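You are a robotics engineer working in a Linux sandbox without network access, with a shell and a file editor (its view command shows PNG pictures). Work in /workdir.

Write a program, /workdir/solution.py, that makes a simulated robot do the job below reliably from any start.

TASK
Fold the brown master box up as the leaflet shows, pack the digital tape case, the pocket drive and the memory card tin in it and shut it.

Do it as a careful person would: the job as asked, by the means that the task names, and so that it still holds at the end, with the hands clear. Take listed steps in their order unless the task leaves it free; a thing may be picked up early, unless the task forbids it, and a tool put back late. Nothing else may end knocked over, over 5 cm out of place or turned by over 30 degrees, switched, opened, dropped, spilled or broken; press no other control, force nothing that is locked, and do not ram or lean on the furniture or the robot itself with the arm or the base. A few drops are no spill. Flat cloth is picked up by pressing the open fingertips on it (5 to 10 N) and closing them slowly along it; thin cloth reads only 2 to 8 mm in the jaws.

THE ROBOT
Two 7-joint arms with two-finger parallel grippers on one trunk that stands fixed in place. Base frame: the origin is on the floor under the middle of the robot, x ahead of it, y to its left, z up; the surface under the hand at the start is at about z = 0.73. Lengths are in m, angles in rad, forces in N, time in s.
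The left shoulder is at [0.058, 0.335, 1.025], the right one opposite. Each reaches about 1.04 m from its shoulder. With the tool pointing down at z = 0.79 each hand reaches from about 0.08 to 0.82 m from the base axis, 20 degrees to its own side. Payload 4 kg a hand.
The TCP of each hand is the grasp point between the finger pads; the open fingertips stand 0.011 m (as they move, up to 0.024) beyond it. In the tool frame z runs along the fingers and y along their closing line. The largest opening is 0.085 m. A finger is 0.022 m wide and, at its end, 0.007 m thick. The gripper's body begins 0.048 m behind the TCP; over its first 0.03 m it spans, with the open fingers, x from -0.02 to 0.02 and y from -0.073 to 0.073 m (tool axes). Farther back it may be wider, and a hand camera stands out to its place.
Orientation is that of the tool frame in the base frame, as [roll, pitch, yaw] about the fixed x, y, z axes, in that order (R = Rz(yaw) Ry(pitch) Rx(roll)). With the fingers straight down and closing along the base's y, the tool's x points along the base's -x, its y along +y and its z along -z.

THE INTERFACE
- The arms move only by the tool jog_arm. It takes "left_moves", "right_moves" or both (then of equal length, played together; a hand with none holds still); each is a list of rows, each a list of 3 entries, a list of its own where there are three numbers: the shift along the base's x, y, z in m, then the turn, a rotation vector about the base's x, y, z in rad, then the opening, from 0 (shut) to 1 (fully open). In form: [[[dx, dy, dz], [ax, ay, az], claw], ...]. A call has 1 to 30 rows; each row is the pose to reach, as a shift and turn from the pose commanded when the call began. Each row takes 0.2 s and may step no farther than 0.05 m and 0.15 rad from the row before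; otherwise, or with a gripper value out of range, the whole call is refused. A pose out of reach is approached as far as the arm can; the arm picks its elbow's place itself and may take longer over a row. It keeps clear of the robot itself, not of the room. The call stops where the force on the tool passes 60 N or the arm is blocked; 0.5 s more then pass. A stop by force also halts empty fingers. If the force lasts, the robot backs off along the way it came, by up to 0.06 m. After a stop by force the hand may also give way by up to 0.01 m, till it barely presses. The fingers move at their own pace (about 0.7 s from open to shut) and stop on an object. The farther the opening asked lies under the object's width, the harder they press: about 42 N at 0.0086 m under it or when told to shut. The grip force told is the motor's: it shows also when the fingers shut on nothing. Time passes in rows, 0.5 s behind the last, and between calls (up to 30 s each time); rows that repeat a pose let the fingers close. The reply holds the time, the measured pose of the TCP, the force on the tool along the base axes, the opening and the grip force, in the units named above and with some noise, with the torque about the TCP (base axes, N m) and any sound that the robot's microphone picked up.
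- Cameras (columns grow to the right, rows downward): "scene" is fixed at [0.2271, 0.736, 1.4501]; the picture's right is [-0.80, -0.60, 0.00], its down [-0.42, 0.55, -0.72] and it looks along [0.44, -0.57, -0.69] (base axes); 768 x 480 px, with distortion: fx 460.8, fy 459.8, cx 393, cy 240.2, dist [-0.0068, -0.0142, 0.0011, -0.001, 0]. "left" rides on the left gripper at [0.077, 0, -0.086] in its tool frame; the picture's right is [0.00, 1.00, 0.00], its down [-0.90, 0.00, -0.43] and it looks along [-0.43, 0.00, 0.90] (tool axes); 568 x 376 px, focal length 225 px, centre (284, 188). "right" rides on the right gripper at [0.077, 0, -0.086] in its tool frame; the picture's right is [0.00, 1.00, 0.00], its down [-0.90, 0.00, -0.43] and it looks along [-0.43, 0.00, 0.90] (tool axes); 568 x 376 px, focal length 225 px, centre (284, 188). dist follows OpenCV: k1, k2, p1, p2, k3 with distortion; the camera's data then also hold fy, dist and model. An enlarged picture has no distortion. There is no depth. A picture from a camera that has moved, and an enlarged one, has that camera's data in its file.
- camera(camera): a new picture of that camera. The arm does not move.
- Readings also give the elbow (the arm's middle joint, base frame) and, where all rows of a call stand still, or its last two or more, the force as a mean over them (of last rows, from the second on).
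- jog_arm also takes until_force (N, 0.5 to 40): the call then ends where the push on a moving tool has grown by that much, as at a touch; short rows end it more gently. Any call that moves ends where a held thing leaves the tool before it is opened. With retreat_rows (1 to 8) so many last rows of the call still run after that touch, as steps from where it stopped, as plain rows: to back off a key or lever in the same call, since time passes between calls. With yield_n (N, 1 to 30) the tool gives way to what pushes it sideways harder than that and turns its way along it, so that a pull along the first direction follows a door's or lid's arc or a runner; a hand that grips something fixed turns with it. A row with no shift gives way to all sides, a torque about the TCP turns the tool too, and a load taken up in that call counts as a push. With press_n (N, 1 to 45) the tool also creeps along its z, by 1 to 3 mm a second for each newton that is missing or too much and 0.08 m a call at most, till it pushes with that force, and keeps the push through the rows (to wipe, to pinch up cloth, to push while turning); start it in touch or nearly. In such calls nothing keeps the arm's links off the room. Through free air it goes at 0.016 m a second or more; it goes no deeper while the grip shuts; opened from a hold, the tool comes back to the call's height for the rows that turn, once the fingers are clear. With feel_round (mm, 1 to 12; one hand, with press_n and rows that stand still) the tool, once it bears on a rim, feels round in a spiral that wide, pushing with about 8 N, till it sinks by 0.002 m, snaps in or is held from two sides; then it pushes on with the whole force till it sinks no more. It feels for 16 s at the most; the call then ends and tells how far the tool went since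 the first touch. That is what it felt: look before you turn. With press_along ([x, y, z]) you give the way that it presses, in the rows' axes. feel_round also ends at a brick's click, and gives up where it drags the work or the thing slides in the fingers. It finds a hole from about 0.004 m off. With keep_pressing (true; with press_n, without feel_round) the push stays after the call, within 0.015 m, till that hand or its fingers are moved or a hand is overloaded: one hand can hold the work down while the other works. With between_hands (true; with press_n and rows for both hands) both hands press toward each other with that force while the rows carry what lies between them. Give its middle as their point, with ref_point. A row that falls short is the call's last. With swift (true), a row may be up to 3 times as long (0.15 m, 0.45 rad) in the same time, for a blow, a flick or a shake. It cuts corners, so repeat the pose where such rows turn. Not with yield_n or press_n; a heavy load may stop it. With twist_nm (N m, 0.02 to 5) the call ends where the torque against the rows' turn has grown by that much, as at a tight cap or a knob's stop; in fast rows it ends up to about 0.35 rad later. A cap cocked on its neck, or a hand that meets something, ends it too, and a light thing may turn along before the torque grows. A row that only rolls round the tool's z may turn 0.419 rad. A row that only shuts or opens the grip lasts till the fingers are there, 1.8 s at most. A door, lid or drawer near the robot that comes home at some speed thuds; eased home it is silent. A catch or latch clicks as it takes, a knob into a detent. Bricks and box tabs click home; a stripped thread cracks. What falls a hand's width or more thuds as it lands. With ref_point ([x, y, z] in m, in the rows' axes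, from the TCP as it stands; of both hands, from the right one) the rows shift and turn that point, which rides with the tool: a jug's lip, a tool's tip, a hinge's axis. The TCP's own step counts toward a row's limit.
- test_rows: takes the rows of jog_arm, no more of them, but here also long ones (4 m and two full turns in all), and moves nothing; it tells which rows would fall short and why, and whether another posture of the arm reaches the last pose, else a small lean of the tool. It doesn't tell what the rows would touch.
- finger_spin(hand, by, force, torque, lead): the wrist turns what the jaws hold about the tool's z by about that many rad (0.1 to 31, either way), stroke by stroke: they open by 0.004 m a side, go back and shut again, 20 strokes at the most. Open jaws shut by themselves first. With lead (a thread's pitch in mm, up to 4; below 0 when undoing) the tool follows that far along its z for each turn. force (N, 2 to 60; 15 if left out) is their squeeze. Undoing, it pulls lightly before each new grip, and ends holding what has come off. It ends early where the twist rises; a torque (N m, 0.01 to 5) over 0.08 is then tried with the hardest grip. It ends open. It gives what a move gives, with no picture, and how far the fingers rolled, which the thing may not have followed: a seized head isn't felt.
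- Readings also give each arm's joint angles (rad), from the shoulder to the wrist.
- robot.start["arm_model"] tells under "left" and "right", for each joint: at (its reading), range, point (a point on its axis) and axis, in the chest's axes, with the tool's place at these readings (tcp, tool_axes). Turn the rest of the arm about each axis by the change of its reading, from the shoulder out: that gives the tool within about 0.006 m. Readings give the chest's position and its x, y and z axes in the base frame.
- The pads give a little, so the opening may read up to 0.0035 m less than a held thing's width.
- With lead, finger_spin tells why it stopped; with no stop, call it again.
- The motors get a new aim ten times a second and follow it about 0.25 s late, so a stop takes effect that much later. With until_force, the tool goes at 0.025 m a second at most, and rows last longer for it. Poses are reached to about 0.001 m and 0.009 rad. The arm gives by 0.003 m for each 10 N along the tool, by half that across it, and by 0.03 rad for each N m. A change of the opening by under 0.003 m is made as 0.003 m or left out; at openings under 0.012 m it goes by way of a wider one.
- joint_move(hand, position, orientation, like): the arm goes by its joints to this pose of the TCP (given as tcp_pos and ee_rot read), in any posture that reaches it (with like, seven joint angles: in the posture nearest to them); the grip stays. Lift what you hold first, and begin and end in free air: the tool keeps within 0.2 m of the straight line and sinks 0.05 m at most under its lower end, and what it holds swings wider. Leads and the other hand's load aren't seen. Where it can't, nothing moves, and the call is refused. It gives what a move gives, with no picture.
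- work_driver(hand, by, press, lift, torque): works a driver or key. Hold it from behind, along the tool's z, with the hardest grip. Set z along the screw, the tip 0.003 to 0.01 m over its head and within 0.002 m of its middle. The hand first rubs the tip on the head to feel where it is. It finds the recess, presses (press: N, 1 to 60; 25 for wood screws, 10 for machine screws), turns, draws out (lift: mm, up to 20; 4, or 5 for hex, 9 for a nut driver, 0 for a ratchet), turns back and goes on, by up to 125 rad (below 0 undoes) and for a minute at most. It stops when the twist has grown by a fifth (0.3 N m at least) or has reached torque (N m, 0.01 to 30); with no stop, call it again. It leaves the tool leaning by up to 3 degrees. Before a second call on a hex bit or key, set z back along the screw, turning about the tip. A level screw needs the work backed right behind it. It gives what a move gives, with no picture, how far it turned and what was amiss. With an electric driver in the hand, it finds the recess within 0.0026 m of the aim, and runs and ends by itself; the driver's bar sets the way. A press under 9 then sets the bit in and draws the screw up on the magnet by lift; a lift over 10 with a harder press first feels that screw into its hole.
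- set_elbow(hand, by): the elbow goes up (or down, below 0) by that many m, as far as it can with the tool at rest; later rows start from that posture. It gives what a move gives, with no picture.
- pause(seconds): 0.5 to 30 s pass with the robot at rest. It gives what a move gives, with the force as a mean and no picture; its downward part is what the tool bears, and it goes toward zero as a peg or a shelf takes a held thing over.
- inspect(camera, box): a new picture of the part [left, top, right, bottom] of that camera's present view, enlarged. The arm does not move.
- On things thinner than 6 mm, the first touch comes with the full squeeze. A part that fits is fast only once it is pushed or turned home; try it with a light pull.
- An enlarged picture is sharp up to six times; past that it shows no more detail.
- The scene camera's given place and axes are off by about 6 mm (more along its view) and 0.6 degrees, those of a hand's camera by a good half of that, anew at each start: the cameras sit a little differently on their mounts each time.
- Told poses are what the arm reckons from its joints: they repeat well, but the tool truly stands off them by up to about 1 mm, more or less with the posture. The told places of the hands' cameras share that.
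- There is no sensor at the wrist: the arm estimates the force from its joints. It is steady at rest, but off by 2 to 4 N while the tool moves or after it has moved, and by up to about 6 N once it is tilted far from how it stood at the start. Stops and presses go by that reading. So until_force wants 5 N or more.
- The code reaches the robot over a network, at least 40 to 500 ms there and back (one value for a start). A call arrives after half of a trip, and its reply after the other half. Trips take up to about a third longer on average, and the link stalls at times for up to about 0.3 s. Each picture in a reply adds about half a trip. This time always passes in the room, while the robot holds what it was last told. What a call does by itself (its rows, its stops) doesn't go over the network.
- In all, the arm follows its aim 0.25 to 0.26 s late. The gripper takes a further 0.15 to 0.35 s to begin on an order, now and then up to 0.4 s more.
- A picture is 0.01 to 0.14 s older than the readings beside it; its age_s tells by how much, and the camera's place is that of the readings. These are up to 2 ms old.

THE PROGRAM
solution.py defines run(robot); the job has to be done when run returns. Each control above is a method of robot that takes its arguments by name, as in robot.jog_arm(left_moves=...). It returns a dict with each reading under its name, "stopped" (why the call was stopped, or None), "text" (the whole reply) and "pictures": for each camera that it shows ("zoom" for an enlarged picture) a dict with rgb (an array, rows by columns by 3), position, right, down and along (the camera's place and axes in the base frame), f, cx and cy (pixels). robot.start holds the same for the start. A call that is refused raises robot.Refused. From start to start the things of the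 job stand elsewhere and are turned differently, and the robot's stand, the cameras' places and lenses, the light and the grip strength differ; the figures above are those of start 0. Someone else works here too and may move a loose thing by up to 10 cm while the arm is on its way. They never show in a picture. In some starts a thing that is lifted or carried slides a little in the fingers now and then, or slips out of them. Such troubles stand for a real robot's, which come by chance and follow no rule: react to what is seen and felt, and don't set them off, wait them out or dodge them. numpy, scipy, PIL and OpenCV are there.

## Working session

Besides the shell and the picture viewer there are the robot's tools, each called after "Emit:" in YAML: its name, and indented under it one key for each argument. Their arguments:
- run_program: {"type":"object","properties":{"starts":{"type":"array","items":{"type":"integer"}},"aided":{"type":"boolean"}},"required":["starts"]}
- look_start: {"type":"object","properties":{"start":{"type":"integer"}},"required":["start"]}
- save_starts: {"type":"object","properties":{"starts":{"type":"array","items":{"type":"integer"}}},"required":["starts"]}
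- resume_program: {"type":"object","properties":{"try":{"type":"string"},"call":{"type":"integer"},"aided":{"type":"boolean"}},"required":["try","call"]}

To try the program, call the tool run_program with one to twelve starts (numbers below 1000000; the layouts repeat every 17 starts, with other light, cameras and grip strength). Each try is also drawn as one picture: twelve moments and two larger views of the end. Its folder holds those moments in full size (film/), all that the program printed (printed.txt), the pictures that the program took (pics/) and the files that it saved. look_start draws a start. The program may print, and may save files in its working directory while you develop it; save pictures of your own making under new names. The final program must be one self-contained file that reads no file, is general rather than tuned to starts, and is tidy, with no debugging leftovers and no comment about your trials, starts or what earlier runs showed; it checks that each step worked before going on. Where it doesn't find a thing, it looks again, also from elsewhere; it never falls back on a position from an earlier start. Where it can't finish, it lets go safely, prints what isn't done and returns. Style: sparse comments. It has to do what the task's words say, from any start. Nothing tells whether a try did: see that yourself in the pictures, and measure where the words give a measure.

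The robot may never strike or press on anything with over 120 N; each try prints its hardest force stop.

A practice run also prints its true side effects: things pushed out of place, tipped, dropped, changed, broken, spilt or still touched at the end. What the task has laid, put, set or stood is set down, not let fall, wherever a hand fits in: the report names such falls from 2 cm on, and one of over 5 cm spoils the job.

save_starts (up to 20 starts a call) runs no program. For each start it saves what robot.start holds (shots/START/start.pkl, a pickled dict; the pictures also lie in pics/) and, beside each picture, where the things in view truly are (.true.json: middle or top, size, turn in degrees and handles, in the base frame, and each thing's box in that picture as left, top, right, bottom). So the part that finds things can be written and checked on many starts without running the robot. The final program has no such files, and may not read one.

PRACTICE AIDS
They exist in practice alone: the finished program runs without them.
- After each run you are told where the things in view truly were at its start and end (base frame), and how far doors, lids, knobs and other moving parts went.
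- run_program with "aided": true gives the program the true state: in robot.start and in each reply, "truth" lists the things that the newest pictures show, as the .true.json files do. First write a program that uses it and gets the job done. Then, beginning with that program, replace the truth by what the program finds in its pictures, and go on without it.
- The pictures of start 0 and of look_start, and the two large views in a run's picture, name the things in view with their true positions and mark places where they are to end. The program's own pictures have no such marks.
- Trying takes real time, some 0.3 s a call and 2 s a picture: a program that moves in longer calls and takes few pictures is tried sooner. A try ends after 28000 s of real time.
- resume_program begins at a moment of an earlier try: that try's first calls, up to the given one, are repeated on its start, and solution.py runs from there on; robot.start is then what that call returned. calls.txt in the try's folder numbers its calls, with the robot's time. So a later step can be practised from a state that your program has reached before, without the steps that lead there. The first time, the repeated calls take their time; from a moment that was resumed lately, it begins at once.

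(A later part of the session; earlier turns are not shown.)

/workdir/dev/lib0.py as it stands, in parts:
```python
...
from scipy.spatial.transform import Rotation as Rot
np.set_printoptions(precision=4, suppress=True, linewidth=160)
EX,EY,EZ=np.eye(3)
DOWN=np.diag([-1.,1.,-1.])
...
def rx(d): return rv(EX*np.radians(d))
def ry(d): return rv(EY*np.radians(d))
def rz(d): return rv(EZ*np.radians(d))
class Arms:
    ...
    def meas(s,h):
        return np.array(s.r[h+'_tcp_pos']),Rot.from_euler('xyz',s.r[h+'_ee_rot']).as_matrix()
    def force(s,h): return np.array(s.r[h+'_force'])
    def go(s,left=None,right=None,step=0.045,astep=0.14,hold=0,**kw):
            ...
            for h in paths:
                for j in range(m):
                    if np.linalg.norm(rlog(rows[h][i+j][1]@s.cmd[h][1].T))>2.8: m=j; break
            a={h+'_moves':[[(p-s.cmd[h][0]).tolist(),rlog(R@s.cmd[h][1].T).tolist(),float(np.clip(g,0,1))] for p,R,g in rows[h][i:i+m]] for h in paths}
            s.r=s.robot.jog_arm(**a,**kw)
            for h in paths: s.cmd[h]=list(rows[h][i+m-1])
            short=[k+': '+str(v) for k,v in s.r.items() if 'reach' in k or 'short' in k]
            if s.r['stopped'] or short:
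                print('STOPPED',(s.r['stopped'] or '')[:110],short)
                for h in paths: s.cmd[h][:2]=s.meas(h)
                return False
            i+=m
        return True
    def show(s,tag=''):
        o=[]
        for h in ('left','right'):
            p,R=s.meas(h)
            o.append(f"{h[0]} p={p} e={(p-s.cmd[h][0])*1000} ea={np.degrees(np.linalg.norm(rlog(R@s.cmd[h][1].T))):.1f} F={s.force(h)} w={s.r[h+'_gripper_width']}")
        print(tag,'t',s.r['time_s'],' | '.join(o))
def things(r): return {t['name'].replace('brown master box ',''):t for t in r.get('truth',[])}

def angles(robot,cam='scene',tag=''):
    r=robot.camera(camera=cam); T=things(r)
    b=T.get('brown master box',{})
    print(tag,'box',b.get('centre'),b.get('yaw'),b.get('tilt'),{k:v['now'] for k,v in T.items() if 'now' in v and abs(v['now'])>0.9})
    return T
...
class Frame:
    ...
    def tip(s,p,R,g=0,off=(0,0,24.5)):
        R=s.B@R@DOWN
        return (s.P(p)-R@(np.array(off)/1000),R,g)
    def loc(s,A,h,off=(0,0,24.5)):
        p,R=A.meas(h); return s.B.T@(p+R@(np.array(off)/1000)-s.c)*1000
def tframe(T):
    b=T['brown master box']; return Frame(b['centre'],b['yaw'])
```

Emit:
run_program:
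  starts: [1]
  aided: true

```text
start 1: the program ran to its end; ended at 34 s after 18 calls; force stops 0; side effects: masterbox is still touched; picture: runs/006_start1/film.png
truly, at the start (base frame, m): brown master box middle [0.62, 0.192, 0.731], turned 1.0 degrees; digital tape case middle [0.686, -0.133, 0.747], turned -92.0 degrees; brown master box inside top [0.62, 0.193, 0.733], turned 1.0 degrees; pocket drive middle [0.598, -0.129, 0.747], turned -92.0 degrees; memory card tin middle [0.51, -0.125, 0.747], turned -92.0 degrees; brown master box left side middle [0.497, 0.189, 0.731], turned to 0.0 degrees (shut 90.0, open 0.0); brown master box left back ear middle [0.495, 0.302, 0.731], turned to 0.0 degrees (shut 90.0, open 0.0); brown master box left front ear middle [0.499, 0.077, 0.731], turned to -0.0 degrees (shut 90.0, open 0.0); brown master box back wall middle [0.618, 0.305, 0.731], turned to -0.0 degrees (shut 90.0, open 0.0); brown master box front wall middle [0.622, 0.078, 0.731], turned to -0.0 degrees (shut 90.0, open 0.0); masters board middle [0.598, -0.129, 0.734], turned -92.0 degrees; brown master box wall top middle [0.623, 0.049, 0.731], turned to -0.0 degrees (shut 90.0, open 0.0); brown master box left lid wing middle [0.504, 0.414, 0.731], turned to 0.0 degrees (shut 90.0, open 0.0); brown master box inner wall middle [0.623, 0.019, 0.731], turned to -0.0 degrees (shut 90.0, open 0.0); brown master box right side middle [0.743, 0.194, 0.731], turned to 0.0 degrees (shut 90.0, open 0.0); brown master box lid middle [0.616, 0.413, 0.731], turned to 0.0 degrees (shut 90.0, open 0.0)
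truly, at the end (base frame, m): brown master box middle [0.631, 0.191, 0.731], turned 0.0 degrees; digital tape case middle [0.686, -0.133, 0.747], turned -92.0 degrees; brown master box inside top [0.631, 0.193, 0.733], turned 0.0 degrees; pocket drive middle [0.598, -0.129, 0.747], turned -92.0 degrees; memory card tin middle [0.51, -0.125, 0.747], turned -92.0 degrees; brown master box front wall middle [0.631, 0.078, 0.732], turned to 0.0 degrees (shut 90.0, open 0.0); brown master box wall top middle [0.631, 0.048, 0.732], turned to -0.0 degrees (shut 90.0, open 0.0); brown master box left side middle [0.508, 0.191, 0.732], turned to 0.0 degrees (shut 90.0, open 0.0); brown master box left back ear middle [0.509, 0.304, 0.732], turned to 0.0 degrees (shut 90.0, open 0.0); brown master box inner wall middle [0.631, 0.019, 0.732], turned to -0.0 degrees (shut 90.0, open 0.0); brown master box left front ear middle [0.508, 0.079, 0.732], turned to 0.0 degrees (shut 90.0, open 0.0); brown master box right front ear middle [0.754, 0.078, 0.732], turned to 0.0 degrees (shut 90.0, open 0.0); brown master box right side middle [0.755, 0.191, 0.732], turned to 0.0 degrees (shut 90.0, open 0.0); brown master box back wall middle [0.632, 0.304, 0.731], turned to -0.0 degrees (shut 90.0, open 0.0); brown master box left lid wing middle [0.519, 0.416, 0.732], turned to 0.0 degrees (shut 90.0, open 0.0); brown master box right back ear middle [0.755, 0.304, 0.732], turned to 0.0 degrees (shut 90.0, open 0.0)
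truly, parts that move: brown master box left side turns from 90 (shut) to 0 (open) degrees: 0 at the start, 0 to 0 on the way, 0 at the end; brown master box left back ear turns from 90 (shut) to 0 (open) degrees: 0 at the start, 0 to 0 on the way, 0 at the end; brown master box left front ear turns from 90 (shut) to 0 (open) degrees: -0 at the start, -0 to -0 on the way, 0 at the end; brown master box back wall turns from 90 (shut) to 0 (open) degrees: -0 at the start, -0 to -0 on the way, -0 at the end; brown master box front wall turns from 90 (shut) to 0 (open) degrees: -0 at the start, -0 to -0 on the way, 0 at the end; brown master box wall top turns from 90 (shut) to 0 (open) degrees: -0 at the start, -0 to -0 on the way, -0 at the end; brown master box left lid wing turns from 90 (shut) to 0 (open) degrees: 0 at the start, 0 to 0 on the way, 0 at the end; brown master box inner wall turns from 90 (shut) to 0 (open) degrees: -0 at the start, -0 to -0 on the way, -0 at the end
 t 4.8 l p=[0.4511 0.2394 0.7642] e=[-0.053   0.3396 -0.3   ] ea=0.2 F=[ 0.3 -0.4  0.8] w=0.0 | r p=[0.6212 0.1296 0.7657] e=[ 0.1136 -0.1595 -0.5176] ea=0.1 F=[-1.  -0.2 -1.9] w=0.0
STOPPED stopped in row 1 (right hand): the force on the tool changed by as much as was asked; the commanded pose now l []
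[  1.1037 -49.7791   4.4823]
 t 7.8 l p=[0.451  0.2394 0.7644] e=[-0.153   0.3396 -0.1   ] ea=0.2 F=[0.9 0.  0.5] w=0.0 | r p=[0.622  0.13   0.7553] e=[-0.2  0.   3.6] ea=0.3 F=[-1.9 -2.1  3.1] w=0.0
STOPPED stopped in row 1 (left hand): the force on the tool changed by as much as was asked; the commanded pose now li []
[-168.3453   50.4357   -0.6   ]
 t 9.3 l p=[0.4508 0.2395 0.7539] e=[0. 0. 0.] ea=0.0 F=[0.8 0.5 2.3] w=0.0 | r p=[0.6219 0.1299 0.7557] e=[-0.3 -0.1  4. ] ea=0.1 F=[-1.6 -1.6 -0.3] w=0.0
 t 10.6 l p=[0.4511 0.2384 0.7546] e=[-0.053  -0.6604 -0.3   ] ea=0.2 F=[0.6 0.4 1.7] w=0.0 | r p=[0.6219 0.1299 0.7557] e=[-0.3 -0.1  4. ] ea=0.1 F=[-1.8 -1.6 -0.5] w=0.0
[-149.5535   49.7786    0.3   ]
 t 13.1 l p=[0.4696 0.2392 0.7548] e=[ 0.4498 -0.1745 -0.1   ] ea=0.2 F=[-0.6 -0.5  1.6] w=0.0 | r p=[0.6221 0.1299 0.7557] e=[-0.1 -0.1  4. ] ea=0.1 F=[-0.9 -1.8 -0.7] w=0.0
L 41.353490409424595
 t 14.4 l p=[0.4705 0.2393 0.7547] e=[ 0.2034 -0.0945 -0.2   ] ea=0.2 F=[0.3 0.1 2.2] w=0.0 | r p=[0.622  0.13   0.7557] e=[-0.2  0.   4. ] ea=0.1 F=[-1.2 -1.6 -0.5] w=0.0
 t 16.4 l p=[0.471  0.2387 0.7617] e=[ 0.0753 -0.7055 -0.381 ] ea=0.2 F=[0.4 0.3 1.4] w=0.0 | r p=[0.622  0.13   0.7557] e=[-0.2  0.   4. ] ea=0.1 F=[-1.3 -1.5 -0.6] w=0.0
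10 box [0.631, 0.191, 0.732] 0.0 0 {}
 t 18.6 l p=[0.4746 0.2395 0.7727] e=[0.4295 0.0378 0.3233] ea=0.2 F=[ 1.6 -0.5  0. ] w=0.0 | r p=[0.622  0.13   0.7557] e=[-0.2  0.   4. ] ea=0.1 F=[-1.2 -1.3 -0.6] w=0.0
25 box [0.631, 0.191, 0.732] 0.0 0 {}
 t 20.8 l p=[0.4828 0.2392 0.7836] e=[ 0.3931 -0.4059 -0.5413] ea=0.2 F=[0.1 0.  0.9] w=0.0 | r p=[0.622  0.13   0.7557] e=[-0.2  0.   4. ] ea=0.1 F=[-1.4 -1.3 -0.8] w=0.0
45 box [0.631, 0.191, 0.731] 0.0 0 {}
 t 22.5 l p=[0.4449 0.2388 0.7949] e=[ 0.746  -0.1382  0.4   ] ea=0.2 F=[ 2.4 -0.2  0.7] w=0.0 | r p=[0.6219 0.1299 0.7557] e=[-0.3 -0.1  4. ] ea=0.1 F=[-1.8 -1.2 -0.5] w=0.0
rel box [0.631, 0.191, 0.731] 0.0 0 {}
rel box [0.631, 0.191, 0.731] 0.0 0 {}
```

```bash
cd /workdir; sed -i 's/^np.set_printoptions(precision=4/np.set_printoptions(precision=1/; s/p={p} e=/p={p*1000} e=/' dev/lib0.py; cat > dev/e3.py <<'E'
def run(robot):
    A=Arms(robot); F=tframe(things(robot.start))
    Rh=rx(20)@rz(-90); Rp=np.eye(3)
    Rh=rx(25)
    A.go(left=[F.tip([-175,50,120],Rp)],right=[F.tip([0,-50,150],Rh)],hold=2)
    A.go(left=[F.tip([-168,50,10],Rp)],right=[F.tip([0,-50,10],Rh)],hold=2); A.show()
    A.go(right=[(None,None,0)],hold=5,press_n=20,press_along=[0,0,-1],keep_pressing=True); print(F.loc(A,'right')); A.show(); print(A.r['text'].split('chest axes')[1])
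    A.go(left=[F.tip([-168,50,-5],Rp)],until_force=5); q=F.loc(A,'left'); print(q); A.show()
    z0=q[2]+1.0
    A.go(left=[F.tip([-168,50,z0],Rp)],hold=2); A.show()
    A.go(left=[F.tip([-150,50,z0],Rp)],until_force=5,step=0.002); q=F.loc(A,'left'); print(q); A.show()
    L=-96.5-11-q[0]-0.7; print('L',L)
    def arc(a): return F.tip([-96.5-11-L*np.cos(np.radians(a)),50,z0+L*np.sin(np.radians(a))],Rp)
    A.go(left=[arc(a) for a in np.linspace(0,45,16)],hold=2); A.show(); angles(robot,'left',45)
    A.go(left=[F.tip([-175,50,40],Rp)],hold=2); A.show(); angles(robot,'left','rel')
    robot.pause(seconds=10); angles(robot,'left','rel')
E
cat dev/lib0.py dev/e3.py > solution.py
```

```text
(no output)
```

Emit:
run_program:
  starts: [1]
  aided: true

```text
start 1: the program ran to its end; ended at 29 s after 12 calls; force stops 0; side effects: masterbox is still touched; picture: runs/007_start1/film.png
truly, at the start (base frame, m): brown master box middle [0.62, 0.192, 0.731], turned 1.0 degrees; digital tape case middle [0.686, -0.133, 0.747], turned -92.0 degrees; brown master box inside top [0.62, 0.193, 0.733], turned 1.0 degrees; pocket drive middle [0.598, -0.129, 0.747], turned -92.0 degrees; memory card tin middle [0.51, -0.125, 0.747], turned -92.0 degrees; brown master box left side middle [0.497, 0.189, 0.731], turned to 0.0 degrees (shut 90.0, open 0.0); brown master box left back ear middle [0.495, 0.302, 0.731], turned to 0.0 degrees (shut 90.0, open 0.0); brown master box left front ear middle [0.499, 0.077, 0.731], turned to -0.0 degrees (shut 90.0, open 0.0); brown master box back wall middle [0.618, 0.305, 0.731], turned to -0.0 degrees (shut 90.0, open 0.0); brown master box front wall middle [0.622, 0.078, 0.731], turned to -0.0 degrees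 (shut 90.0, open 0.0); masters board middle [0.598, -0.129, 0.734], turned -92.0 degrees; brown master box wall top middle [0.623, 0.049, 0.731], turned to -0.0 degrees (shut 90.0, open 0.0); brown master box left lid wing middle [0.504, 0.414, 0.731], turned to 0.0 degrees (shut 90.0, open 0.0); brown master box inner wall middle [0.623, 0.019, 0.731], turned to -0.0 degrees (shut 90.0, open 0.0); brown master box right side middle [0.743, 0.194, 0.731], turned to 0.0 degrees (shut 90.0, open 0.0); brown master box lid middle [0.616, 0.413, 0.731], turned to 0.0 degrees (shut 90.0, open 0.0)
truly, at the end (base frame, m): brown master box middle [0.623, 0.193, 0.731], turned 1.0 degrees; digital tape case middle [0.686, -0.133, 0.747], turned -92.0 degrees; brown master box inside top [0.623, 0.195, 0.733], turned 1.0 degrees; pocket drive middle [0.598, -0.129, 0.747], turned -92.0 degrees; memory card tin middle [0.51, -0.125, 0.747], turned -92.0 degrees; brown master box front wall middle [0.624, 0.08, 0.732], turned to 0.0 degrees (shut 90.0, open 0.0); brown master box wall top middle [0.625, 0.05, 0.732], turned to -0.0 degrees (shut 90.0, open 0.0); brown master box left side middle [0.5, 0.191, 0.732], turned to 0.1 degrees (shut 90.0, open 0.0); brown master box left back ear middle [0.498, 0.304, 0.732], turned to 0.0 degrees (shut 90.0, open 0.0); brown master box inner wall middle [0.625, 0.02, 0.732], turned to -0.0 degrees (shut 90.0, open 0.0); brown master box left front ear middle [0.501, 0.079, 0.732], turned to 0.0 degrees (shut 90.0, open 0.0); brown master box right front ear middle [0.747, 0.082, 0.732], turned to 0.0 degrees (shut 90.0, open 0.0); brown master box right side middle [0.746, 0.195, 0.732], turned to 0.0 degrees (shut 90.0, open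 0.0); brown master box back wall middle [0.621, 0.306, 0.732], turned to 0.0 degrees (shut 90.0, open 0.0); brown master box left lid wing middle [0.507, 0.416, 0.732], turned to 0.0 degrees (shut 90.0, open 0.0); brown master box right back ear middle [0.744, 0.307, 0.732], turned to 0.0 degrees (shut 90.0, open 0.0)
truly, parts that move: brown master box left side turns from 90 (shut) to 0 (open) degrees: 0 at the start, 0 to 0.1 on the way, 0.1 at the end; brown master box left back ear turns from 90 (shut) to 0 (open) degrees: 0 at the start, 0 to 0 on the way, 0 at the end; brown master box left front ear turns from 90 (shut) to 0 (open) degrees: -0 at the start, -0 to -0 on the way, 0 at the end; brown master box back wall turns from 90 (shut) to 0 (open) degrees: -0 at the start, -0 to -0 on the way, 0 at the end; brown master box front wall turns from 90 (shut) to 0 (open) degrees: -0 at the start, -0 to -0 on the way, 0 at the end; brown master box wall top turns from 90 (shut) to 0 (open) degrees: -0 at the start, -0 to -0 on the way, -0 at the end; brown master box left lid wing turns from 90 (shut) to 0 (open) degrees: 0 at the start, 0 to 0 on the way, 0 at the end; brown master box inner wall turns from 90 (shut) to 0 (open) degrees: -0 at the start, -0 to -0 on the way, -0 at the end
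 t 5.0 l p=[451.1 239.  764.5] e=[-0.1 -0.1  0. ] ea=0.2 F=[ 1.3 -0.8  0.8] w=0.0 | r p=[621.2 131.8 761.6] e=[ 0.1  0.1 -0.6] ea=0.2 F=[-0.9 -0.5 -1.4] w=0.0
[  0.7 -49.2   2.7]
 t 6.9 l p=[450.8 239.  765. ] e=[-0.4 -0.1  0.5] ea=0.1 F=[ 1.2 -0.8  0.8] w=0.0 | r p=[621.7 132.3 754.8] e=[ 0.6  0.6 -7.4] ea=0.5 F=[-7.6 -6.  18.9] w=0.0
: [[1.0, 0.0, 0.0006], [0.0, 1.0, 0.0002], [-0.0006, -0.0002, 1.0]]
STOPPED stopped in row 1 (left hand): the force on the tool changed by as much as was asked; the commanded pose now li []
[-168.    49.4   -0.9]
 t 8.4 l p=[451.2 238.5 753.6] e=[0. 0. 0.] ea=0.0 F=[0.7 0.5 1.2] w=0.0 | r p=[621.8 132.3 754.8] e=[ 0.7  0.6 -7.4] ea=0.5 F=[-8.  -6.5 20.4] w=0.0
 t 9.8 l p=[451.3 239.4 754.7] e=[0.1 0.3 0.1] ea=0.1 F=[1.6 0.6 1.5] w=0.0 | r p=[621.8 132.3 754.8] e=[ 0.7  0.6 -7.4] ea=0.5 F=[-8.1 -6.5 20.3] w=0.0
STOPPED stopped in row 7 (left hand): the force on the tool changed by as much as was asked; the commanded pose now li []
[-159.4   50.5    0.2]
 t 11.8 l p=[459.7 239.7 754.7] e=[0. 0. 0.] ea=0.0 F=[ 0.5 -1.   0.4] w=0.0 | r p=[623.3 132.8 754.9] e=[ 2.2  1.1 -7.3] ea=0.7 F=[-7.2 -5.6 19.6] w=0.0
L 51.2430871773699
 t 16.2 l p=[475.1 239.3 790.5] e=[-0.3 -0.2 -0.3] ea=0.4 F=[-0.6 -0.4  0. ] w=0.0 | r p=[623.4 132.9 754.9] e=[ 2.3  1.2 -7.3] ea=0.7 F=[-6.7 -5.2 19.4] w=0.0
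45 box [0.623, 0.193, 0.731] 1.0 0 {}
 t 17.8 l p=[444.  238.8 794.7] e=[-0.2 -0.1  0.2] ea=0.3 F=[ 1.6 -0.5  1.1] w=0.0 | r p=[623.4 132.9 754.9] e=[ 2.3  1.2 -7.3] ea=0.6 F=[-6.7 -5.3 19.4] w=0.0
rel box [0.623, 0.193, 0.731] 1.0 0 {}
rel box [0.623, 0.193, 0.731] 1.0 0 {}
```

```bash
cd /workdir; cat > dev/e3.py <<'E'
def run(robot):
    A=Arms(robot); F=tframe(things(robot.start))
    Rp=np.eye(3)
    Rh=rx(25)
    A.go(left=[F.tip([-175,50,120],Rp)],right=[F.tip([0,-50,150],Rh)],hold=2)
    A.go(left=[F.tip([-168,50,10],Rp)],right=[F.tip([0,-50,10],Rh)],hold=2); A.show()
    A.go(right=[(None,None,0)],hold=5,press_n=25,press_along=[0,0,-1],keep_pressing=True); print(F.loc(A,'right')); A.show()
    A.go(left=[F.tip([-168,50,-5],Rp)],until_force=5); q=F.loc(A,'left'); print(q); A.show()
    z0=q[2]+1.0
    A.go(left=[F.tip([-162,50,z0],Rp)],hold=2); A.show()
    A.go(left=[(None,None,0)],hold=5,press_n=8,press_along=(F.B@EX).tolist(),keep_pressing=True); q=F.loc(A,'left'); print(q); A.show()
    A.cmd['left'][:2]=A.meas('left')
    L=52.5
    def arc(a): return F.tip([q[0]+L-L*np.cos(np.radians(a)),50,z0+L*np.sin(np.radians(a))],Rp)
    A.go(left=[arc(a) for a in np.linspace(0,30,16)],press_n=8,press_along=(F.B@EX).tolist()); A.show();print(F.loc(A,'left')); angles(robot,'left',30)
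    A.cmd['left'][:2]=A.meas('left')
    A.go(left=[F.tip([-175,50,40],Rp)],hold=2); A.show(); angles(robot,'left','rel')
    robot.pause(seconds=10); angles(robot,'left','rel')
E
cat dev/lib0.py dev/e3.py > solution.py
```

```text
(no output)
```

Emit:
run_program:
  starts: [1]
  aided: true

```text
start 1: the program ran to its end; ended at 29 s after 12 calls; force stops 0; side effects: masterbox is still touched; picture: runs/008_start1/film.png
truly, at the start (base frame, m): brown master box middle [0.62, 0.192, 0.731], turned 1.0 degrees; digital tape case middle [0.686, -0.133, 0.747], turned -92.0 degrees; brown master box inside top [0.62, 0.193, 0.733], turned 1.0 degrees; pocket drive middle [0.598, -0.129, 0.747], turned -92.0 degrees; memory card tin middle [0.51, -0.125, 0.747], turned -92.0 degrees; brown master box left side middle [0.497, 0.189, 0.731], turned to 0.0 degrees (shut 90.0, open 0.0); brown master box left back ear middle [0.495, 0.302, 0.731], turned to 0.0 degrees (shut 90.0, open 0.0); brown master box left front ear middle [0.499, 0.077, 0.731], turned to -0.0 degrees (shut 90.0, open 0.0); brown master box back wall middle [0.618, 0.305, 0.731], turned to -0.0 degrees (shut 90.0, open 0.0); brown master box front wall middle [0.622, 0.078, 0.731], turned to -0.0 degrees (shut 90.0, open 0.0); masters board middle [0.598, -0.129, 0.734], turned -92.0 degrees; brown master box wall top middle [0.623, 0.049, 0.731], turned to -0.0 degrees (shut 90.0, open 0.0); brown master box left lid wing middle [0.504, 0.414, 0.731], turned to 0.0 degrees (shut 90.0, open 0.0); brown master box inner wall middle [0.623, 0.019, 0.731], turned to -0.0 degrees (shut 90.0, open 0.0); brown master box right side middle [0.743, 0.194, 0.731],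 turned to 0.0 degrees (shut 90.0, open 0.0); brown master box lid middle [0.616, 0.413, 0.731], turned to 0.0 degrees (shut 90.0, open 0.0)
truly, at the end (base frame, m): brown master box middle [0.627, 0.194, 0.731], turned 0.0 degrees; digital tape case middle [0.686, -0.133, 0.747], turned -92.0 degrees; brown master box inside top [0.627, 0.196, 0.733], turned 0.0 degrees; pocket drive middle [0.598, -0.129, 0.747], turned -92.0 degrees; memory card tin middle [0.51, -0.125, 0.747], turned -92.0 degrees; brown master box front wall middle [0.627, 0.081, 0.732], turned to 0.0 degrees (shut 90.0, open 0.0); brown master box wall top middle [0.627, 0.051, 0.732], turned to -0.0 degrees (shut 90.0, open 0.0); brown master box left side middle [0.504, 0.194, 0.732], turned to 1.4 degrees (shut 90.0, open 0.0); brown master box left back ear middle [0.504, 0.307, 0.732], turned to 0.0 degrees (shut 90.0, open 0.0); brown master box inner wall middle [0.628, 0.022, 0.732], turned to -0.0 degrees (shut 90.0, open 0.0); brown master box left front ear middle [0.504, 0.082, 0.732], turned to 0.0 degrees (shut 90.0, open 0.0); brown master box right front ear middle [0.75, 0.082, 0.732], turned to 0.0 degrees (shut 90.0, open 0.0); brown master box right side middle [0.75, 0.195, 0.732], turned to 0.0 degrees (shut 90.0, open 0.0); brown master box back wall middle [0.627, 0.308, 0.731], turned to 0.0 degrees (shut 90.0, open 0.0); brown master box left lid wing middle [0.514, 0.419, 0.732], turned to 0.0 degrees (shut 90.0, open 0.0); brown master box right back ear middle [0.75, 0.307, 0.732], turned to 0.0 degrees (shut 90.0, open 0.0)
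truly, parts that move: brown master box left side turns from 90 (shut) to 0 (open) degrees: 0 at the start, 0 to 1.4 on the way, 1.4 at the end; brown master box left back ear turns from 90 (shut) to 0 (open) degrees: 0 at the start, 0 to 0 on the way, 0 at the end; brown master box left front ear turns from 90 (shut) to 0 (open) degrees: -0 at the start, -0 to -0 on the way, 0 at the end; brown master box back wall turns from 90 (shut) to 0 (open) degrees: -0 at the start, -0 to -0 on the way, 0 at the end; brown master box front wall turns from 90 (shut) to 0 (open) degrees: -0 at the start, -0 to -0 on the way, 0 at the end; brown master box wall top turns from 90 (shut) to 0 (open) degrees: -0 at the start, -0 to -0 on the way, -0 at the end; brown master box left lid wing turns from 90 (shut) to 0 (open) degrees: 0 at the start, 0 to 0 on the way, 0 at the end; brown master box inner wall turns from 90 (shut) to 0 (open) degrees: -0 at the start, -0 to -0 on the way, -0 at the end
 t 5.0 l p=[451.3 238.8 764.3] e=[ 0.1 -0.3 -0.2] ea=0.2 F=[ 0.7 -0.3  1.5] w=0.0 | r p=[621.2 131.2 761.5] e=[ 0.1 -0.5 -0.7] ea=0.2 F=[-0.9 -0.5 -1.4] w=0.0
[  2.1 -48.9   2.6]
 t 6.9 l p=[450.9 238.7 764.8] e=[-0.3 -0.4  0.3] ea=0.3 F=[ 0.7 -0.4  1.5] w=0.0 | r p=[622.9 132.5 754.7] e=[ 1.8  0.8 -7.5] ea=1.0 F=[-8.6 -7.8 23.9] w=0.0
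STOPPED stopped in row 1 (left hand): the force on the tool changed by as much as was asked; the commanded pose now li []
[-168.7   49.7   -0.8]
 t 8.4 l p=[450.5 238.8 753.7] e=[0. 0. 0.] ea=0.0 F=[0.8 0.6 1.2] w=0.0 | r p=[622.9 132.5 754.7] e=[ 1.8  0.8 -7.5] ea=1.0 F=[-8.5 -7.7 23.9] w=0.0
 t 9.8 l p=[457.6 239.5 754.6] e=[ 0.4  0.3 -0.1] ea=0.3 F=[-0.2 -0.1 -0.1] w=0.0 | r p=[622.9 132.6 754.7] e=[ 1.8  0.9 -7.5] ea=1.0 F=[-8.5 -7.7 23.8] w=0.0
[-155.3   51.3    0.2]
 t 11.7 l p=[464.  240.5 754.7] e=[ 6.8  1.3 -0. ] ea=0.6 F=[-6.8  2.   3.6] w=0.0 | r p=[625.7 133.3 754.7] e=[ 4.6  1.6 -7.5] ea=1.2 F=[-5.2 -6.1 23.8] w=0.0
 t 15.6 l p=[512.2 239.5 781.1] e=[41.3  0.1  0.1] ea=0.5 F=[0.4 0.3 0.1] w=0.0 | r p=[626.9 133.6 754.8] e=[ 5.8  1.9 -7.4] ea=1.4 F=[-3.3 -4.4 24. ] w=0.0
[-106.7   49.3   26.6]
30 box [0.627, 0.194, 0.731] 0.0 0 {'left side': 1.4}
 t 17.4 l p=[444.6 238.6 794.5] e=[ 0.4 -0.3  0. ] ea=0.2 F=[1.2 0.2 1.3] w=0.0 | r p=[627.  133.6 754.8] e=[ 5.9  1.9 -7.4] ea=1.4 F=[-3.3 -4.4 24.3] w=0.0
rel box [0.627, 0.194, 0.731] 0.0 0 {'left side': 1.4}
rel box [0.627, 0.194, 0.731] 0.0 0 {'left side': 1.4}
```

```bash
cd /workdir; cat > dev/e3.py <<'E'
def run(robot):
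    A=Arms(robot); F=tframe(things(robot.start))
    Rp=rz(90)
    Rh=rx(25)
    A.go(left=[F.tip([-175,50,120],Rp)],right=[F.tip([0,-50,150],Rh)],hold=2)
    A.go(left=[F.tip([-168,50,10],Rp)],right=[F.tip([0,-50,10],Rh)],hold=2); A.show()
    A.go(right=[(None,None,0)],hold=5,press_n=25,press_along=[0,0,-1],keep_pressing=True); print(F.loc(A,'right')); A.show()
    A.go(left=[F.tip([-168,50,-5],Rp)],until_force=5); q=F.loc(A,'left'); print(q); A.show()
    z0=q[2]+0.5
    F=tframe(angles(robot,'left'))
    A.go(left=[F.tip([-160,50,z0],Rp)],hold=2); A.show()
    for x in (-157,-155,-153,-151):
        A.go(left=[F.tip([x,50,z0],Rp)],hold=2); A.show(x); print(F.loc(A,'left'))
    L=52.5
    def arc(a): return F.tip([-151+L-L*np.cos(np.radians(a)),50,z0+L*np.sin(np.radians(a))],Rp)
    a0=0
    for a1 in (1,2,4,6,10,20,30):
        A.go(left=[arc(a) for a in np.linspace(a0,a1,4)[1:]],hold=2); A.show(a1);print(F.loc(A,'left')); angles(robot,'left',a1); a0=a1
    A.go(left=[F.tip([-175,50,40],Rp)],hold=2); A.show(); angles(robot,'left','rel')
    robot.pause(seconds=10); angles(robot,'left','rel')
E
cat dev/lib0.py dev/e3.py > solution.py
```

```text
(no output)
```

Emit:
run_program:
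  starts: [1]
  aided: true

```text
start 1: the program ran to its end; ended at 43 s after 28 calls; force stops 0; side effects: masterbox is still touched; picture: runs/009_start1/film.png
truly, at the start (base frame, m): brown master box middle [0.62, 0.192, 0.731], turned 1.0 degrees; digital tape case middle [0.686, -0.133, 0.747], turned -92.0 degrees; brown master box inside top [0.62, 0.193, 0.733], turned 1.0 degrees; pocket drive middle [0.598, -0.129, 0.747], turned -92.0 degrees; memory card tin middle [0.51, -0.125, 0.747], turned -92.0 degrees; brown master box left side middle [0.497, 0.189, 0.731], turned to 0.0 degrees (shut 90.0, open 0.0); brown master box left back ear middle [0.495, 0.302, 0.731], turned to 0.0 degrees (shut 90.0, open 0.0); brown master box left front ear middle [0.499, 0.077, 0.731], turned to -0.0 degrees (shut 90.0, open 0.0); brown master box back wall middle [0.618, 0.305, 0.731], turned to -0.0 degrees (shut 90.0, open 0.0); brown master box front wall middle [0.622, 0.078, 0.731], turned to -0.0 degrees (shut 90.0, open 0.0); masters board middle [0.598, -0.129, 0.734], turned -92.0 degrees; brown master box wall top middle [0.623, 0.049, 0.731], turned to -0.0 degrees (shut 90.0, open 0.0); brown master box left lid wing middle [0.504, 0.414, 0.731], turned to 0.0 degrees (shut 90.0, open 0.0); brown master box inner wall middle [0.623, 0.019, 0.731], turned to -0.0 degrees (shut 90.0, open 0.0); brown master box right side middle [0.743, 0.194, 0.731], turned to 0.0 degrees (shut 90.0, open 0.0); brown master box lid middle [0.616, 0.413, 0.731], turned to 0.0 degrees (shut 90.0, open 0.0)
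truly, at the end (base frame, m): brown master box middle [0.622, 0.194, 0.731], turned 1.0 degrees; digital tape case middle [0.686, -0.133, 0.747], turned -92.0 degrees; brown master box inside top [0.622, 0.195, 0.733], turned 1.0 degrees; pocket drive middle [0.598, -0.129, 0.747], turned -92.0 degrees; memory card tin middle [0.51, -0.125, 0.747], turned -92.0 degrees; brown master box front wall middle [0.624, 0.08, 0.732], turned to 0.0 degrees (shut 90.0, open 0.0); brown master box wall top middle [0.625, 0.051, 0.732], turned to -0.0 degrees (shut 90.0, open 0.0); brown master box left side middle [0.499, 0.191, 0.731], turned to 0.0 degrees (shut 90.0, open 0.0); brown master box left back ear middle [0.497, 0.304, 0.732], turned to 0.0 degrees (shut 90.0, open 0.0); brown master box inner wall middle [0.626, 0.021, 0.732], turned to -0.0 degrees (shut 90.0, open 0.0); brown master box left front ear middle [0.501, 0.079, 0.732], turned to 0.0 degrees (shut 90.0, open 0.0); brown master box right front ear middle [0.747, 0.083, 0.732], turned to 0.0 degrees (shut 90.0, open 0.0); brown master box right side middle [0.745, 0.196, 0.732], turned to 0.0 degrees (shut 90.0, open 0.0); brown master box back wall middle [0.62, 0.307, 0.731], turned to 0.0 degrees (shut 90.0, open 0.0); brown master box left lid wing middle [0.505, 0.416, 0.732], turned to 0.0 degrees (shut 90.0, open 0.0); brown master box right back ear middle [0.743, 0.309, 0.732], turned to 0.0 degrees (shut 90.0, open 0.0)
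truly, parts that move: brown master box left side turns from 90 (shut) to 0 (open) degrees: 0 at the start, 0 to 0 on the way, 0 at the end; brown master box left back ear turns from 90 (shut) to 0 (open) degrees: 0 at the start, 0 to 0 on the way, 0 at the end; brown master box left front ear turns from 90 (shut) to 0 (open) degrees: -0 at the start, -0 to -0 on the way, 0 at the end; brown master box back wall turns from 90 (shut) to 0 (open) degrees: -0 at the start, -0 to -0 on the way, 0 at the end; brown master box front wall turns from 90 (shut) to 0 (open) degrees: -0 at the start, -0 to -0 on the way, 0 at the end; brown master box wall top turns from 90 (shut) to 0 (open) degrees: -0 at the start, -0 to -0 on the way, -0 at the end; brown master box left lid wing turns from 90 (shut) to 0 (open) degrees: 0 at the start, 0 to 0 on the way, 0 at the end; brown master box inner wall turns from 90 (shut) to 0 (open) degrees: -0 at the start, -0 to -0 on the way, -0 at the end
9 240.4 753.9] e=[-0.3  0.1 -0.6] ea=0.1 F=[-1.2 -0.2  1.7] w=0.0 | r p=[622.7 132.7 754.9] e=[ 1.6  1.  -7.3] ea=0.8 F=[-8.7 -8.9 25.3] w=0.0
[-157.3   50.2   -0.6]
-155 t 13.2 l p=[466.  240.  755.7] e=[-0.2 -0.3  1.2] ea=0.1 F=[-1.9 -0.8  4.2] w=0.0 | r p=[622.7 132.7 754.9] e=[ 1.6  1.  -7.3] ea=0.8 F=[-8.6 -8.5 25.3] w=0.0
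[-155.1   49.7    1.2]
-153 t 14.5 l p=[467.5 240.1 756.3] e=[-0.7 -0.2  1.8] ea=0.1 F=[-3.4  0.4  5.3] w=0.0 | r p=[622.7 132.7 754.9] e=[ 1.6  1.  -7.3] ea=0.8 F=[-8.6 -8.4 25.1] w=0.0
[-153.7   49.8    1.8]
-151 t 15.8 l p=[469.1 240.3 756.5] e=[-1.1 -0.1  2. ] ea=0.1 F=[-2.1 -0.6  5.2] w=0.0 | r p=[622.8 132.7 754.9] e=[ 1.7  1.  -7.3] ea=0.8 F=[-8.4 -8.2 25.1] w=0.0
[-152.1   50.     2. ]
1 t 17.5 l p=[469.1 240.4 756.5] e=[-1.1  0.   1.1] ea=0.1 F=[-1.9 -0.5  5.1] w=0.0 | r p=[622.8 132.8 754.9] e=[ 1.7  1.1 -7.3] ea=0.9 F=[-8.2 -8.2 25.1] w=0.0
[-152.1   50.1    2. ]
1 box [0.622, 0.193, 0.731] 1.0 0 {}
2 t 19.6 l p=[470.7 240.1 756.4] e=[ 0.5 -0.3  0.1] ea=0.1 F=[ 0.2 -0.6  3. ] w=0.0 | r p=[622.9 132.8 754.9] e=[ 1.8  1.1 -7.3] ea=0.9 F=[-8.3 -8.2 25.2] w=0.0
[-150.4   49.8    1.9]
2 box [0.622, 0.193, 0.731] 1.0 0 {}
4 t 21.6 l p=[470.3 240.9 757.2] e=[ 0.   0.5 -1. ] ea=0.1 F=[-0.1 -0.6  0.7] w=0.0 | r p=[622.9 132.9 754.9] e=[ 1.8  1.2 -7.3] ea=0.9 F=[-8.3 -8.4 25.2] w=0.0
[-150.8   50.6    2.7]
4 box [0.622, 0.193, 0.731] 1.0 0 {}
6 t 23.7 l p=[470.5 240.5 759.4] e=[ 0.1  0.1 -0.6] ea=0.1 F=[0.9 0.3 0.5] w=0.0 | r p=[623.  132.9 754.9] e=[ 1.9  1.2 -7.3] ea=0.9 F=[-8.1 -8.3 25.2] w=0.0
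[-150.6   50.2    4.9]
6 box [0.622, 0.193, 0.731] 1.0 0 {}
10 t 25.7 l p=[471. 240. 763.] e=[ 0.1 -0.4 -0.6] ea=0.1 F=[0.7 0.7 0.3] w=0.0 | r p=[623.  133.  754.9] e=[ 1.9  1.3 -7.3] ea=0.9 F=[-8.  -8.2 25.1] w=0.0
[-150.1   49.7    8.5]
10 box [0.622, 0.193, 0.731] 1.0 0 {}
20 t 27.7 l p=[473.7 240.5 772.1] e=[ 0.4  0.1 -0.4] ea=0.1 F=[0.3 0.3 0.8] w=0.0 | r p=[623.  133.  754.9] e=[ 1.9  1.3 -7.3] ea=0.9 F=[-7.8 -8.  25.1] w=0.0
[-147.4   50.1   17.6]
20 box [0.622, 0.193, 0.731] 1.0 0 {}
30 t 29.8 l p=[477.5 240.2 780.2] e=[ 0.3 -0.3 -0.6] ea=0.1 F=[1.4 0.7 0. ] w=0.0 | r p=[623.1 133.  754.9] e=[ 2.   1.3 -7.3] ea=0.9 F=[-7.9 -7.9 24.9] w=0.0
[-143.6   49.7   25.7]
30 box [0.622, 0.193, 0.731] 1.0 0 {}
 t 31.4 l p=[446.9 239.9 793.9] e=[ 0.7 -0.  -0.6] ea=0.1 F=[1.1 0.6 1.2] w=0.0 | r p=[623.1 133.1 754.9] e=[ 2.   1.4 -7.3] ea=0.9 F=[-7.8 -7.9 24.9] w=0.0
rel box [0.622, 0.193, 0.731] 1.0 0 {}
rel box [0.622, 0.194, 0.731] 1.0 0 {}
```

```bash
cd /workdir; cat $(ls -d runs/* | tail -1)/printed.txt | cut -c1-190 | head -22
```

```text
 t 5.4 l p=[450.9 239.  764.7] e=[-0.3 -0.1  0.2] ea=0.1 F=[0.5 0.2 1.5] w=0.0 | r p=[621.3 131.2 761.8] e=[ 0.2 -0.5 -0.4] ea=0.2 F=[-1.5 -1.5 -2. ] w=0.0
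[  1.7 -48.9   2.8]
 t 7.3 l p=[450.6 238.6 765.4] e=[-0.6 -0.5  0.9] ea=0.1 F=[0.5 0.2 1.5] w=0.0 | r p=[622.6 132.6 754.9] e=[ 1.5  0.9 -7.3] ea=0.8 F=[-8.3 -8.3 23.8] w=0.0
STOPPED stopped in row 1 (left hand): the force on the tool changed by as much as was asked; the commanded pose now li []
[-168.3   49.8   -0.5]
 t 8.9 l p=[450.9 238.8 754. ] e=[0. 0. 0.] ea=0.0 F=[ 1.  -0.1  1.4] w=0.0 | r p=[622.6 132.6 754.9] e=[ 1.5  0.9 -7.3] ea=0.8 F=[-8.1 -8.2 23.9] w=0.0
 box [0.622, 0.193, 0.731] 1.0 0 {}
 t 10.5 l p=[460.9 240.7 754.5] e=[-0.3  0.5 -0. ] ea=0.1 F=[-0.3 -0.6  1.7] w=0.0 | r p=[622.6 132.6 754.9] e=[ 1.5  0.9 -7.3] ea=0.8 F=[-7.8 -8.  23.9] w=0.0
-157 t 11.8 l p=[463.9 240.4 753.9] e=[-0.3  0.1 -0.6] ea=0.1 F=[-1.2 -0.2  1.7] w=0.0 | r p=[622.7 132.7 754.9] e=[ 1.6  1.  -7.3] ea=0.8 F=[-8.7 -8.9 25.3] w=0.0
[-157.3   50.2   -0.6]
-155 t 13.2 l p=[466.  240.  755.7] e=[-0.2 -0.3  1.2] ea=0.1 F=[-1.9 -0.8  4.2] w=0.0 | r p=[622.7 132.7 754.9] e=[ 1.6  1.  -7.3] ea=0.8 F=[-8.6 -8.5 25.3] w=0.0
[-155.1   49.7    1.2]
-153 t 14.5 l p=[467.5 240.1 756.3] e=[-0.7 -0.2  1.8] ea=0.1 F=[-3.4  0.4  5.3] w=0.0 | r p=[622.7 132.7 754.9] e=[ 1.6  1.  -7.3] ea=0.8 F=[-8.6 -8.4 25.1] w=0.0
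[-153.7   49.8    1.8]
-151 t 15.8 l p=[469.1 240.3 756.5] e=[-1.1 -0.1  2. ] ea=0.1 F=[-2.1 -0.6  5.2] w=0.0 | r p=[622.8 132.7 754.9] e=[ 1.7  1.  -7.3] ea=0.8 F=[-8.4 -8.2 25.1] w=0.0
[-152.1   50.     2. ]
1 t 17.5 l p=[469.1 240.4 756.5] e=[-1.1  0.   1.1] ea=0.1 F=[-1.9 -0.5  5.1] w=0.0 | r p=[622.8 132.8 754.9] e=[ 1.7  1.1 -7.3] ea=0.9 F=[-8.2 -8.2 25.1] w=0.0
[-152.1   50.1    2. ]
1 box [0.622, 0.193, 0.731] 1.0 0 {}
2 t 19.6 l p=[470.7 240.1 756.4] e=[ 0.5 -0.3  0.1] ea=0.1 F=[ 0.2 -0.6  3. ] w=0.0 | r p=[622.9 132.8 754.9] e=[ 1.8  1.1 -7.3] ea=0.9 F=[-8.3 -8.2 25.2] w=0.0
[-150.4   49.8    1.9]
2 box [0.622, 0.193, 0.731] 1.0 0 {}
```

```bash
cd /workdir; cat > dev/e4.py <<'E'
def run(robot):
    A=Arms(robot)
    c=np.array([0.56,0.62,0.73])
    c=np.array([0.62,0.19,0.733])
    A.go(right=[([0.45,-0.3,1.0],DOWN,0)])
    def touch(R,g,off,tag):
        R=R@DOWN; off=np.array(off)/1000
        A.go(left=[(c+EZ*0.03-R@off,R,g)],hold=4)
        A.go(left=[(c+EZ*0.010-R@off,R,g)])
        A.go(left=[(None,None,None)],hold=5,press_n=4,press_along=[0,0,-1])
        p,Rm=A.meas('left'); n=Rm.T@-EZ
        print(tag,'n',np.round(n,4).tolist(),'h %.2f'%((p[2]-c[2])*1000),'pt %.2f'%((p+Rm@off-c)[2]*1000),A.force('left'),A.r['left_gripper_width'])
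        A.cmd['left'][:2]=A.meas('left')
        A.go(left=[(p+EZ*0.03,R,g)])
    for a in (0,10,20,30,45,55): touch(rx(-a),1,(0,42.5 if a else 0,11),f'open x {a}')
    for a in (0,10,20,35,50): touch(rx(-a),0,(0,0,24.5),f'shut x {a}')
    for a in (10,20,35,50): touch(ry(a)if a<30 else rx(-a)@rz(90),0,(0,0,24.5),f'shut y {a}')
    for g in (0.1,0.2,0.35,0.5,0.75): touch(np.eye(3),g,(0,0,24.5),f'g {g}')
E
cat dev/lib0.py dev/e4.py > solution.py
```

```text
(no output)
```

Emit:
run_program:
  starts: [1]

```text
start 1: the program ran to its end; ended at 122 s after 81 calls; force stops 0; side effects: none; picture: runs/010_start1/film.png
truly, at the start (base frame, m): brown master box middle [0.62, 0.192, 0.731], turned 1.0 degrees; digital tape case middle [0.686, -0.133, 0.747], turned -92.0 degrees; brown master box inside top [0.62, 0.193, 0.733], turned 1.0 degrees; pocket drive middle [0.598, -0.129, 0.747], turned -92.0 degrees; memory card tin middle [0.51, -0.125, 0.747], turned -92.0 degrees; brown master box left side middle [0.497, 0.189, 0.731], turned to 0.0 degrees (shut 90.0, open 0.0); brown master box left back ear middle [0.495, 0.302, 0.731], turned to 0.0 degrees (shut 90.0, open 0.0); brown master box left front ear middle [0.499, 0.077, 0.731], turned to -0.0 degrees (shut 90.0, open 0.0); brown master box back wall middle [0.618, 0.305, 0.731], turned to -0.0 degrees (shut 90.0, open 0.0); brown master box front wall middle [0.622, 0.078, 0.731], turned to -0.0 degrees (shut 90.0, open 0.0); masters board middle [0.598, -0.129, 0.734], turned -92.0 degrees; brown master box wall top middle [0.623, 0.049, 0.731], turned to -0.0 degrees (shut 90.0, open 0.0); brown master box left lid wing middle [0.504, 0.414, 0.731], turned to 0.0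 degrees (shut 90.0, open 0.0); brown master box inner wall middle [0.623, 0.019, 0.731], turned to -0.0 degrees (shut 90.0, open 0.0); brown master box right side middle [0.743, 0.194, 0.731], turned to 0.0 degrees (shut 90.0, open 0.0); brown master box lid middle [0.616, 0.413, 0.731], turned to 0.0 degrees (shut 90.0, open 0.0)
truly, at the end (base frame, m): brown master box middle [0.62, 0.192, 0.731], turned 1.0 degrees; digital tape case middle [0.686, -0.133, 0.747], turned -92.0 degrees; brown master box inside top [0.62, 0.193, 0.733], turned 1.0 degrees; pocket drive middle [0.598, -0.129, 0.747], turned -92.0 degrees; memory card tin middle [0.51, -0.125, 0.747], turned -92.0 degrees; brown master box front wall middle [0.622, 0.078, 0.731], turned to -0.0 degrees (shut 90.0, open 0.0); brown master box back wall middle [0.618, 0.305, 0.731], turned to -0.0 degrees (shut 90.0, open 0.0); brown master box left side middle [0.497, 0.189, 0.731], turned to 0.0 degrees (shut 90.0, open 0.0); brown master box right side middle [0.743, 0.194, 0.731], turned to 0.0 degrees (shut 90.0, open 0.0); brown master box wall top middle [0.623, 0.049, 0.731], turned to -0.0 degrees (shut 90.0, open 0.0); brown master box left front ear middle [0.499, 0.077, 0.731], turned to -0.0 degrees (shut 90.0, open 0.0); brown master box right front ear middle [0.745, 0.081, 0.731], turned to -0.0 degrees (shut 90.0, open 0.0); brown master box left back ear middle [0.495, 0.302, 0.731], turned to 0.0 degrees (shut 90.0, open 0.0); brown master box right back ear middle [0.741, 0.306, 0.731], turned to 0.0 degrees (shut 90.0, open 0.0); brown master box inner wall middle [0.623, 0.019, 0.731], turned to -0.0 degrees (shut 90.0, open 0.0); brown master box lid middle [0.616, 0.413,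 0.731], turned to 0.0 degrees (shut 90.0, open 0.0)
truly, parts that move: brown master box left side turns from 90 (shut) to 0 (open) degrees: 0 at the start, 0 to 0 on the way, 0 at the end; brown master box left back ear turns from 90 (shut) to 0 (open) degrees: 0 at the start, 0 to 0 on the way, 0 at the end; brown master box left front ear turns from 90 (shut) to 0 (open) degrees: -0 at the start, -0 to -0 on the way, -0 at the end; brown master box back wall turns from 90 (shut) to 0 (open) degrees: -0 at the start, -0 to -0 on the way, -0 at the end; brown master box front wall turns from 90 (shut) to 0 (open) degrees: -0 at the start, -0 to -0 on the way, -0 at the end; brown master box wall top turns from 90 (shut) to 0 (open) degrees: -0 at the start, -0 to -0 on the way, -0 at the end; brown master box left lid wing turns from 90 (shut) to 0 (open) degrees: 0 at the start, 0 to 0 on the way, 0 at the end; brown master box inner wall turns from 90 (shut) to 0 (open) degrees: -0 at the start, -0 to -0 on the way, -0 at the end
open x 0 n [-0.002, -0.0006, 1.0] h 17.30 pt 6.30 [1.4 0.2 1.8] 0.0852
open x 10 n [0.0, 0.1757, 0.9844] h 24.20 pt 5.90 [0.9 0.8 2.2] 0.0852
open x 20 n [0.005, 0.3406, 0.9402] h 31.50 pt 6.68 [1.9 0.5 2.7] 0.0852
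open x 30 n [0.0, 0.5017, 0.865] h 38.20 pt 7.36 [1.6 0.5 3.7] 0.0852
open x 45 n [-0.002, 0.7072, 0.707] h 47.10 pt 9.27 [2.2 1.  2.9] 0.0852
open x 55 n [0.004, 0.8178, 0.5755] h 50.50 pt 9.41 [2.9 1.6 3.9] 0.0852
shut x 0 n [-0.002, -0.0016, 1.0] h 30.30 pt 5.80 [1.4 0.5 1.5] 0.0
shut x 10 n [0.0, 0.1698, 0.9855] h 31.00 pt 6.86 [ 0.5 -0.2  2. ] 0.0
shut x 20 n [0.004, 0.3481, 0.9374] h 30.90 pt 7.93 [1.3 1.2 2.8] 0.0
shut x 35 n [-0.003, 0.5734, 0.8193] h 26.40 pt 6.33 [2.1 1.4 3.9] 0.0
shut x 50 n [-0.002, 0.766, 0.6428] h 26.30 pt 10.55 [3.1 1.5 3.8] 0.0
shut y 10 n [-0.1751, 0.0035, 0.9845] h 28.70 pt 4.58 [1.4 0.  2.2] 0.0
shut y 20 n [-0.342, -0.0015, 0.9397] h 30.20 pt 7.18 [ 0.9 -0.5  2.7] 0.0
shut y 35 n [-0.5696, 0.003, 0.8219] h 27.10 pt 6.96 [1.3 0.4 3. ] 0.0
shut y 50 n [-0.7682, 0.0003, 0.6402] h 24.90 pt 9.21 [ 2.7 -0.2  3.5] 0.0
g 0.1 n [0.0, 0.0006, 1.0] h 30.60 pt 6.10 [ 1.2 -0.1  2.4] 0.0085
g 0.2 n [0.002, 0.0006, 1.0] h 30.50 pt 6.00 [1.3 0.5 1. ] 0.0172
g 0.35 n [0.0, 0.0006, 1.0] h 32.60 pt 8.10 [1.1 0.6 2.5] 0.0304
g 0.5 n [0.0, 0.0004, 1.0] h 30.50 pt 6.00 [ 1.3 -0.2  2.1] 0.0424
g 0.75 n [0.0, 0.0004, 1.0] h 29.10 pt 4.60 [ 0.7 -0.6  1.6] 0.0644
```

```bash
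cd /workdir; python3 - <<'E'
s=open('dev/e4.py').read()
s=s.replace("""        A.go(left=[(c+EZ*0.010-R@off,R,g)])
        A.go(left=[(None,None,None)],hold=5,press_n=4,press_along=[0,0,-1])
""","""        A.go(left=[(c+EZ*0.014-R@off,R,g)])
        A.go(left=[(c-EZ*0.015-R@off,R,g)],until_force=5,step=0.002)
""")
open('dev/e4.py','w').write(s)
s=open('dev/lib0.py').read()
s=s.replace("print('STOPPED',(s.r['stopped'] or '')[:110],short)","if short or 'as was asked' not in s.r['stopped']: print('STOPPED',(s.r['stopped'] or '')[:200],short)")
open('dev/lib0.py','w').write(s)
E
cat dev/lib0.py dev/e4.py > solution.py
```

```text
(no output)
```

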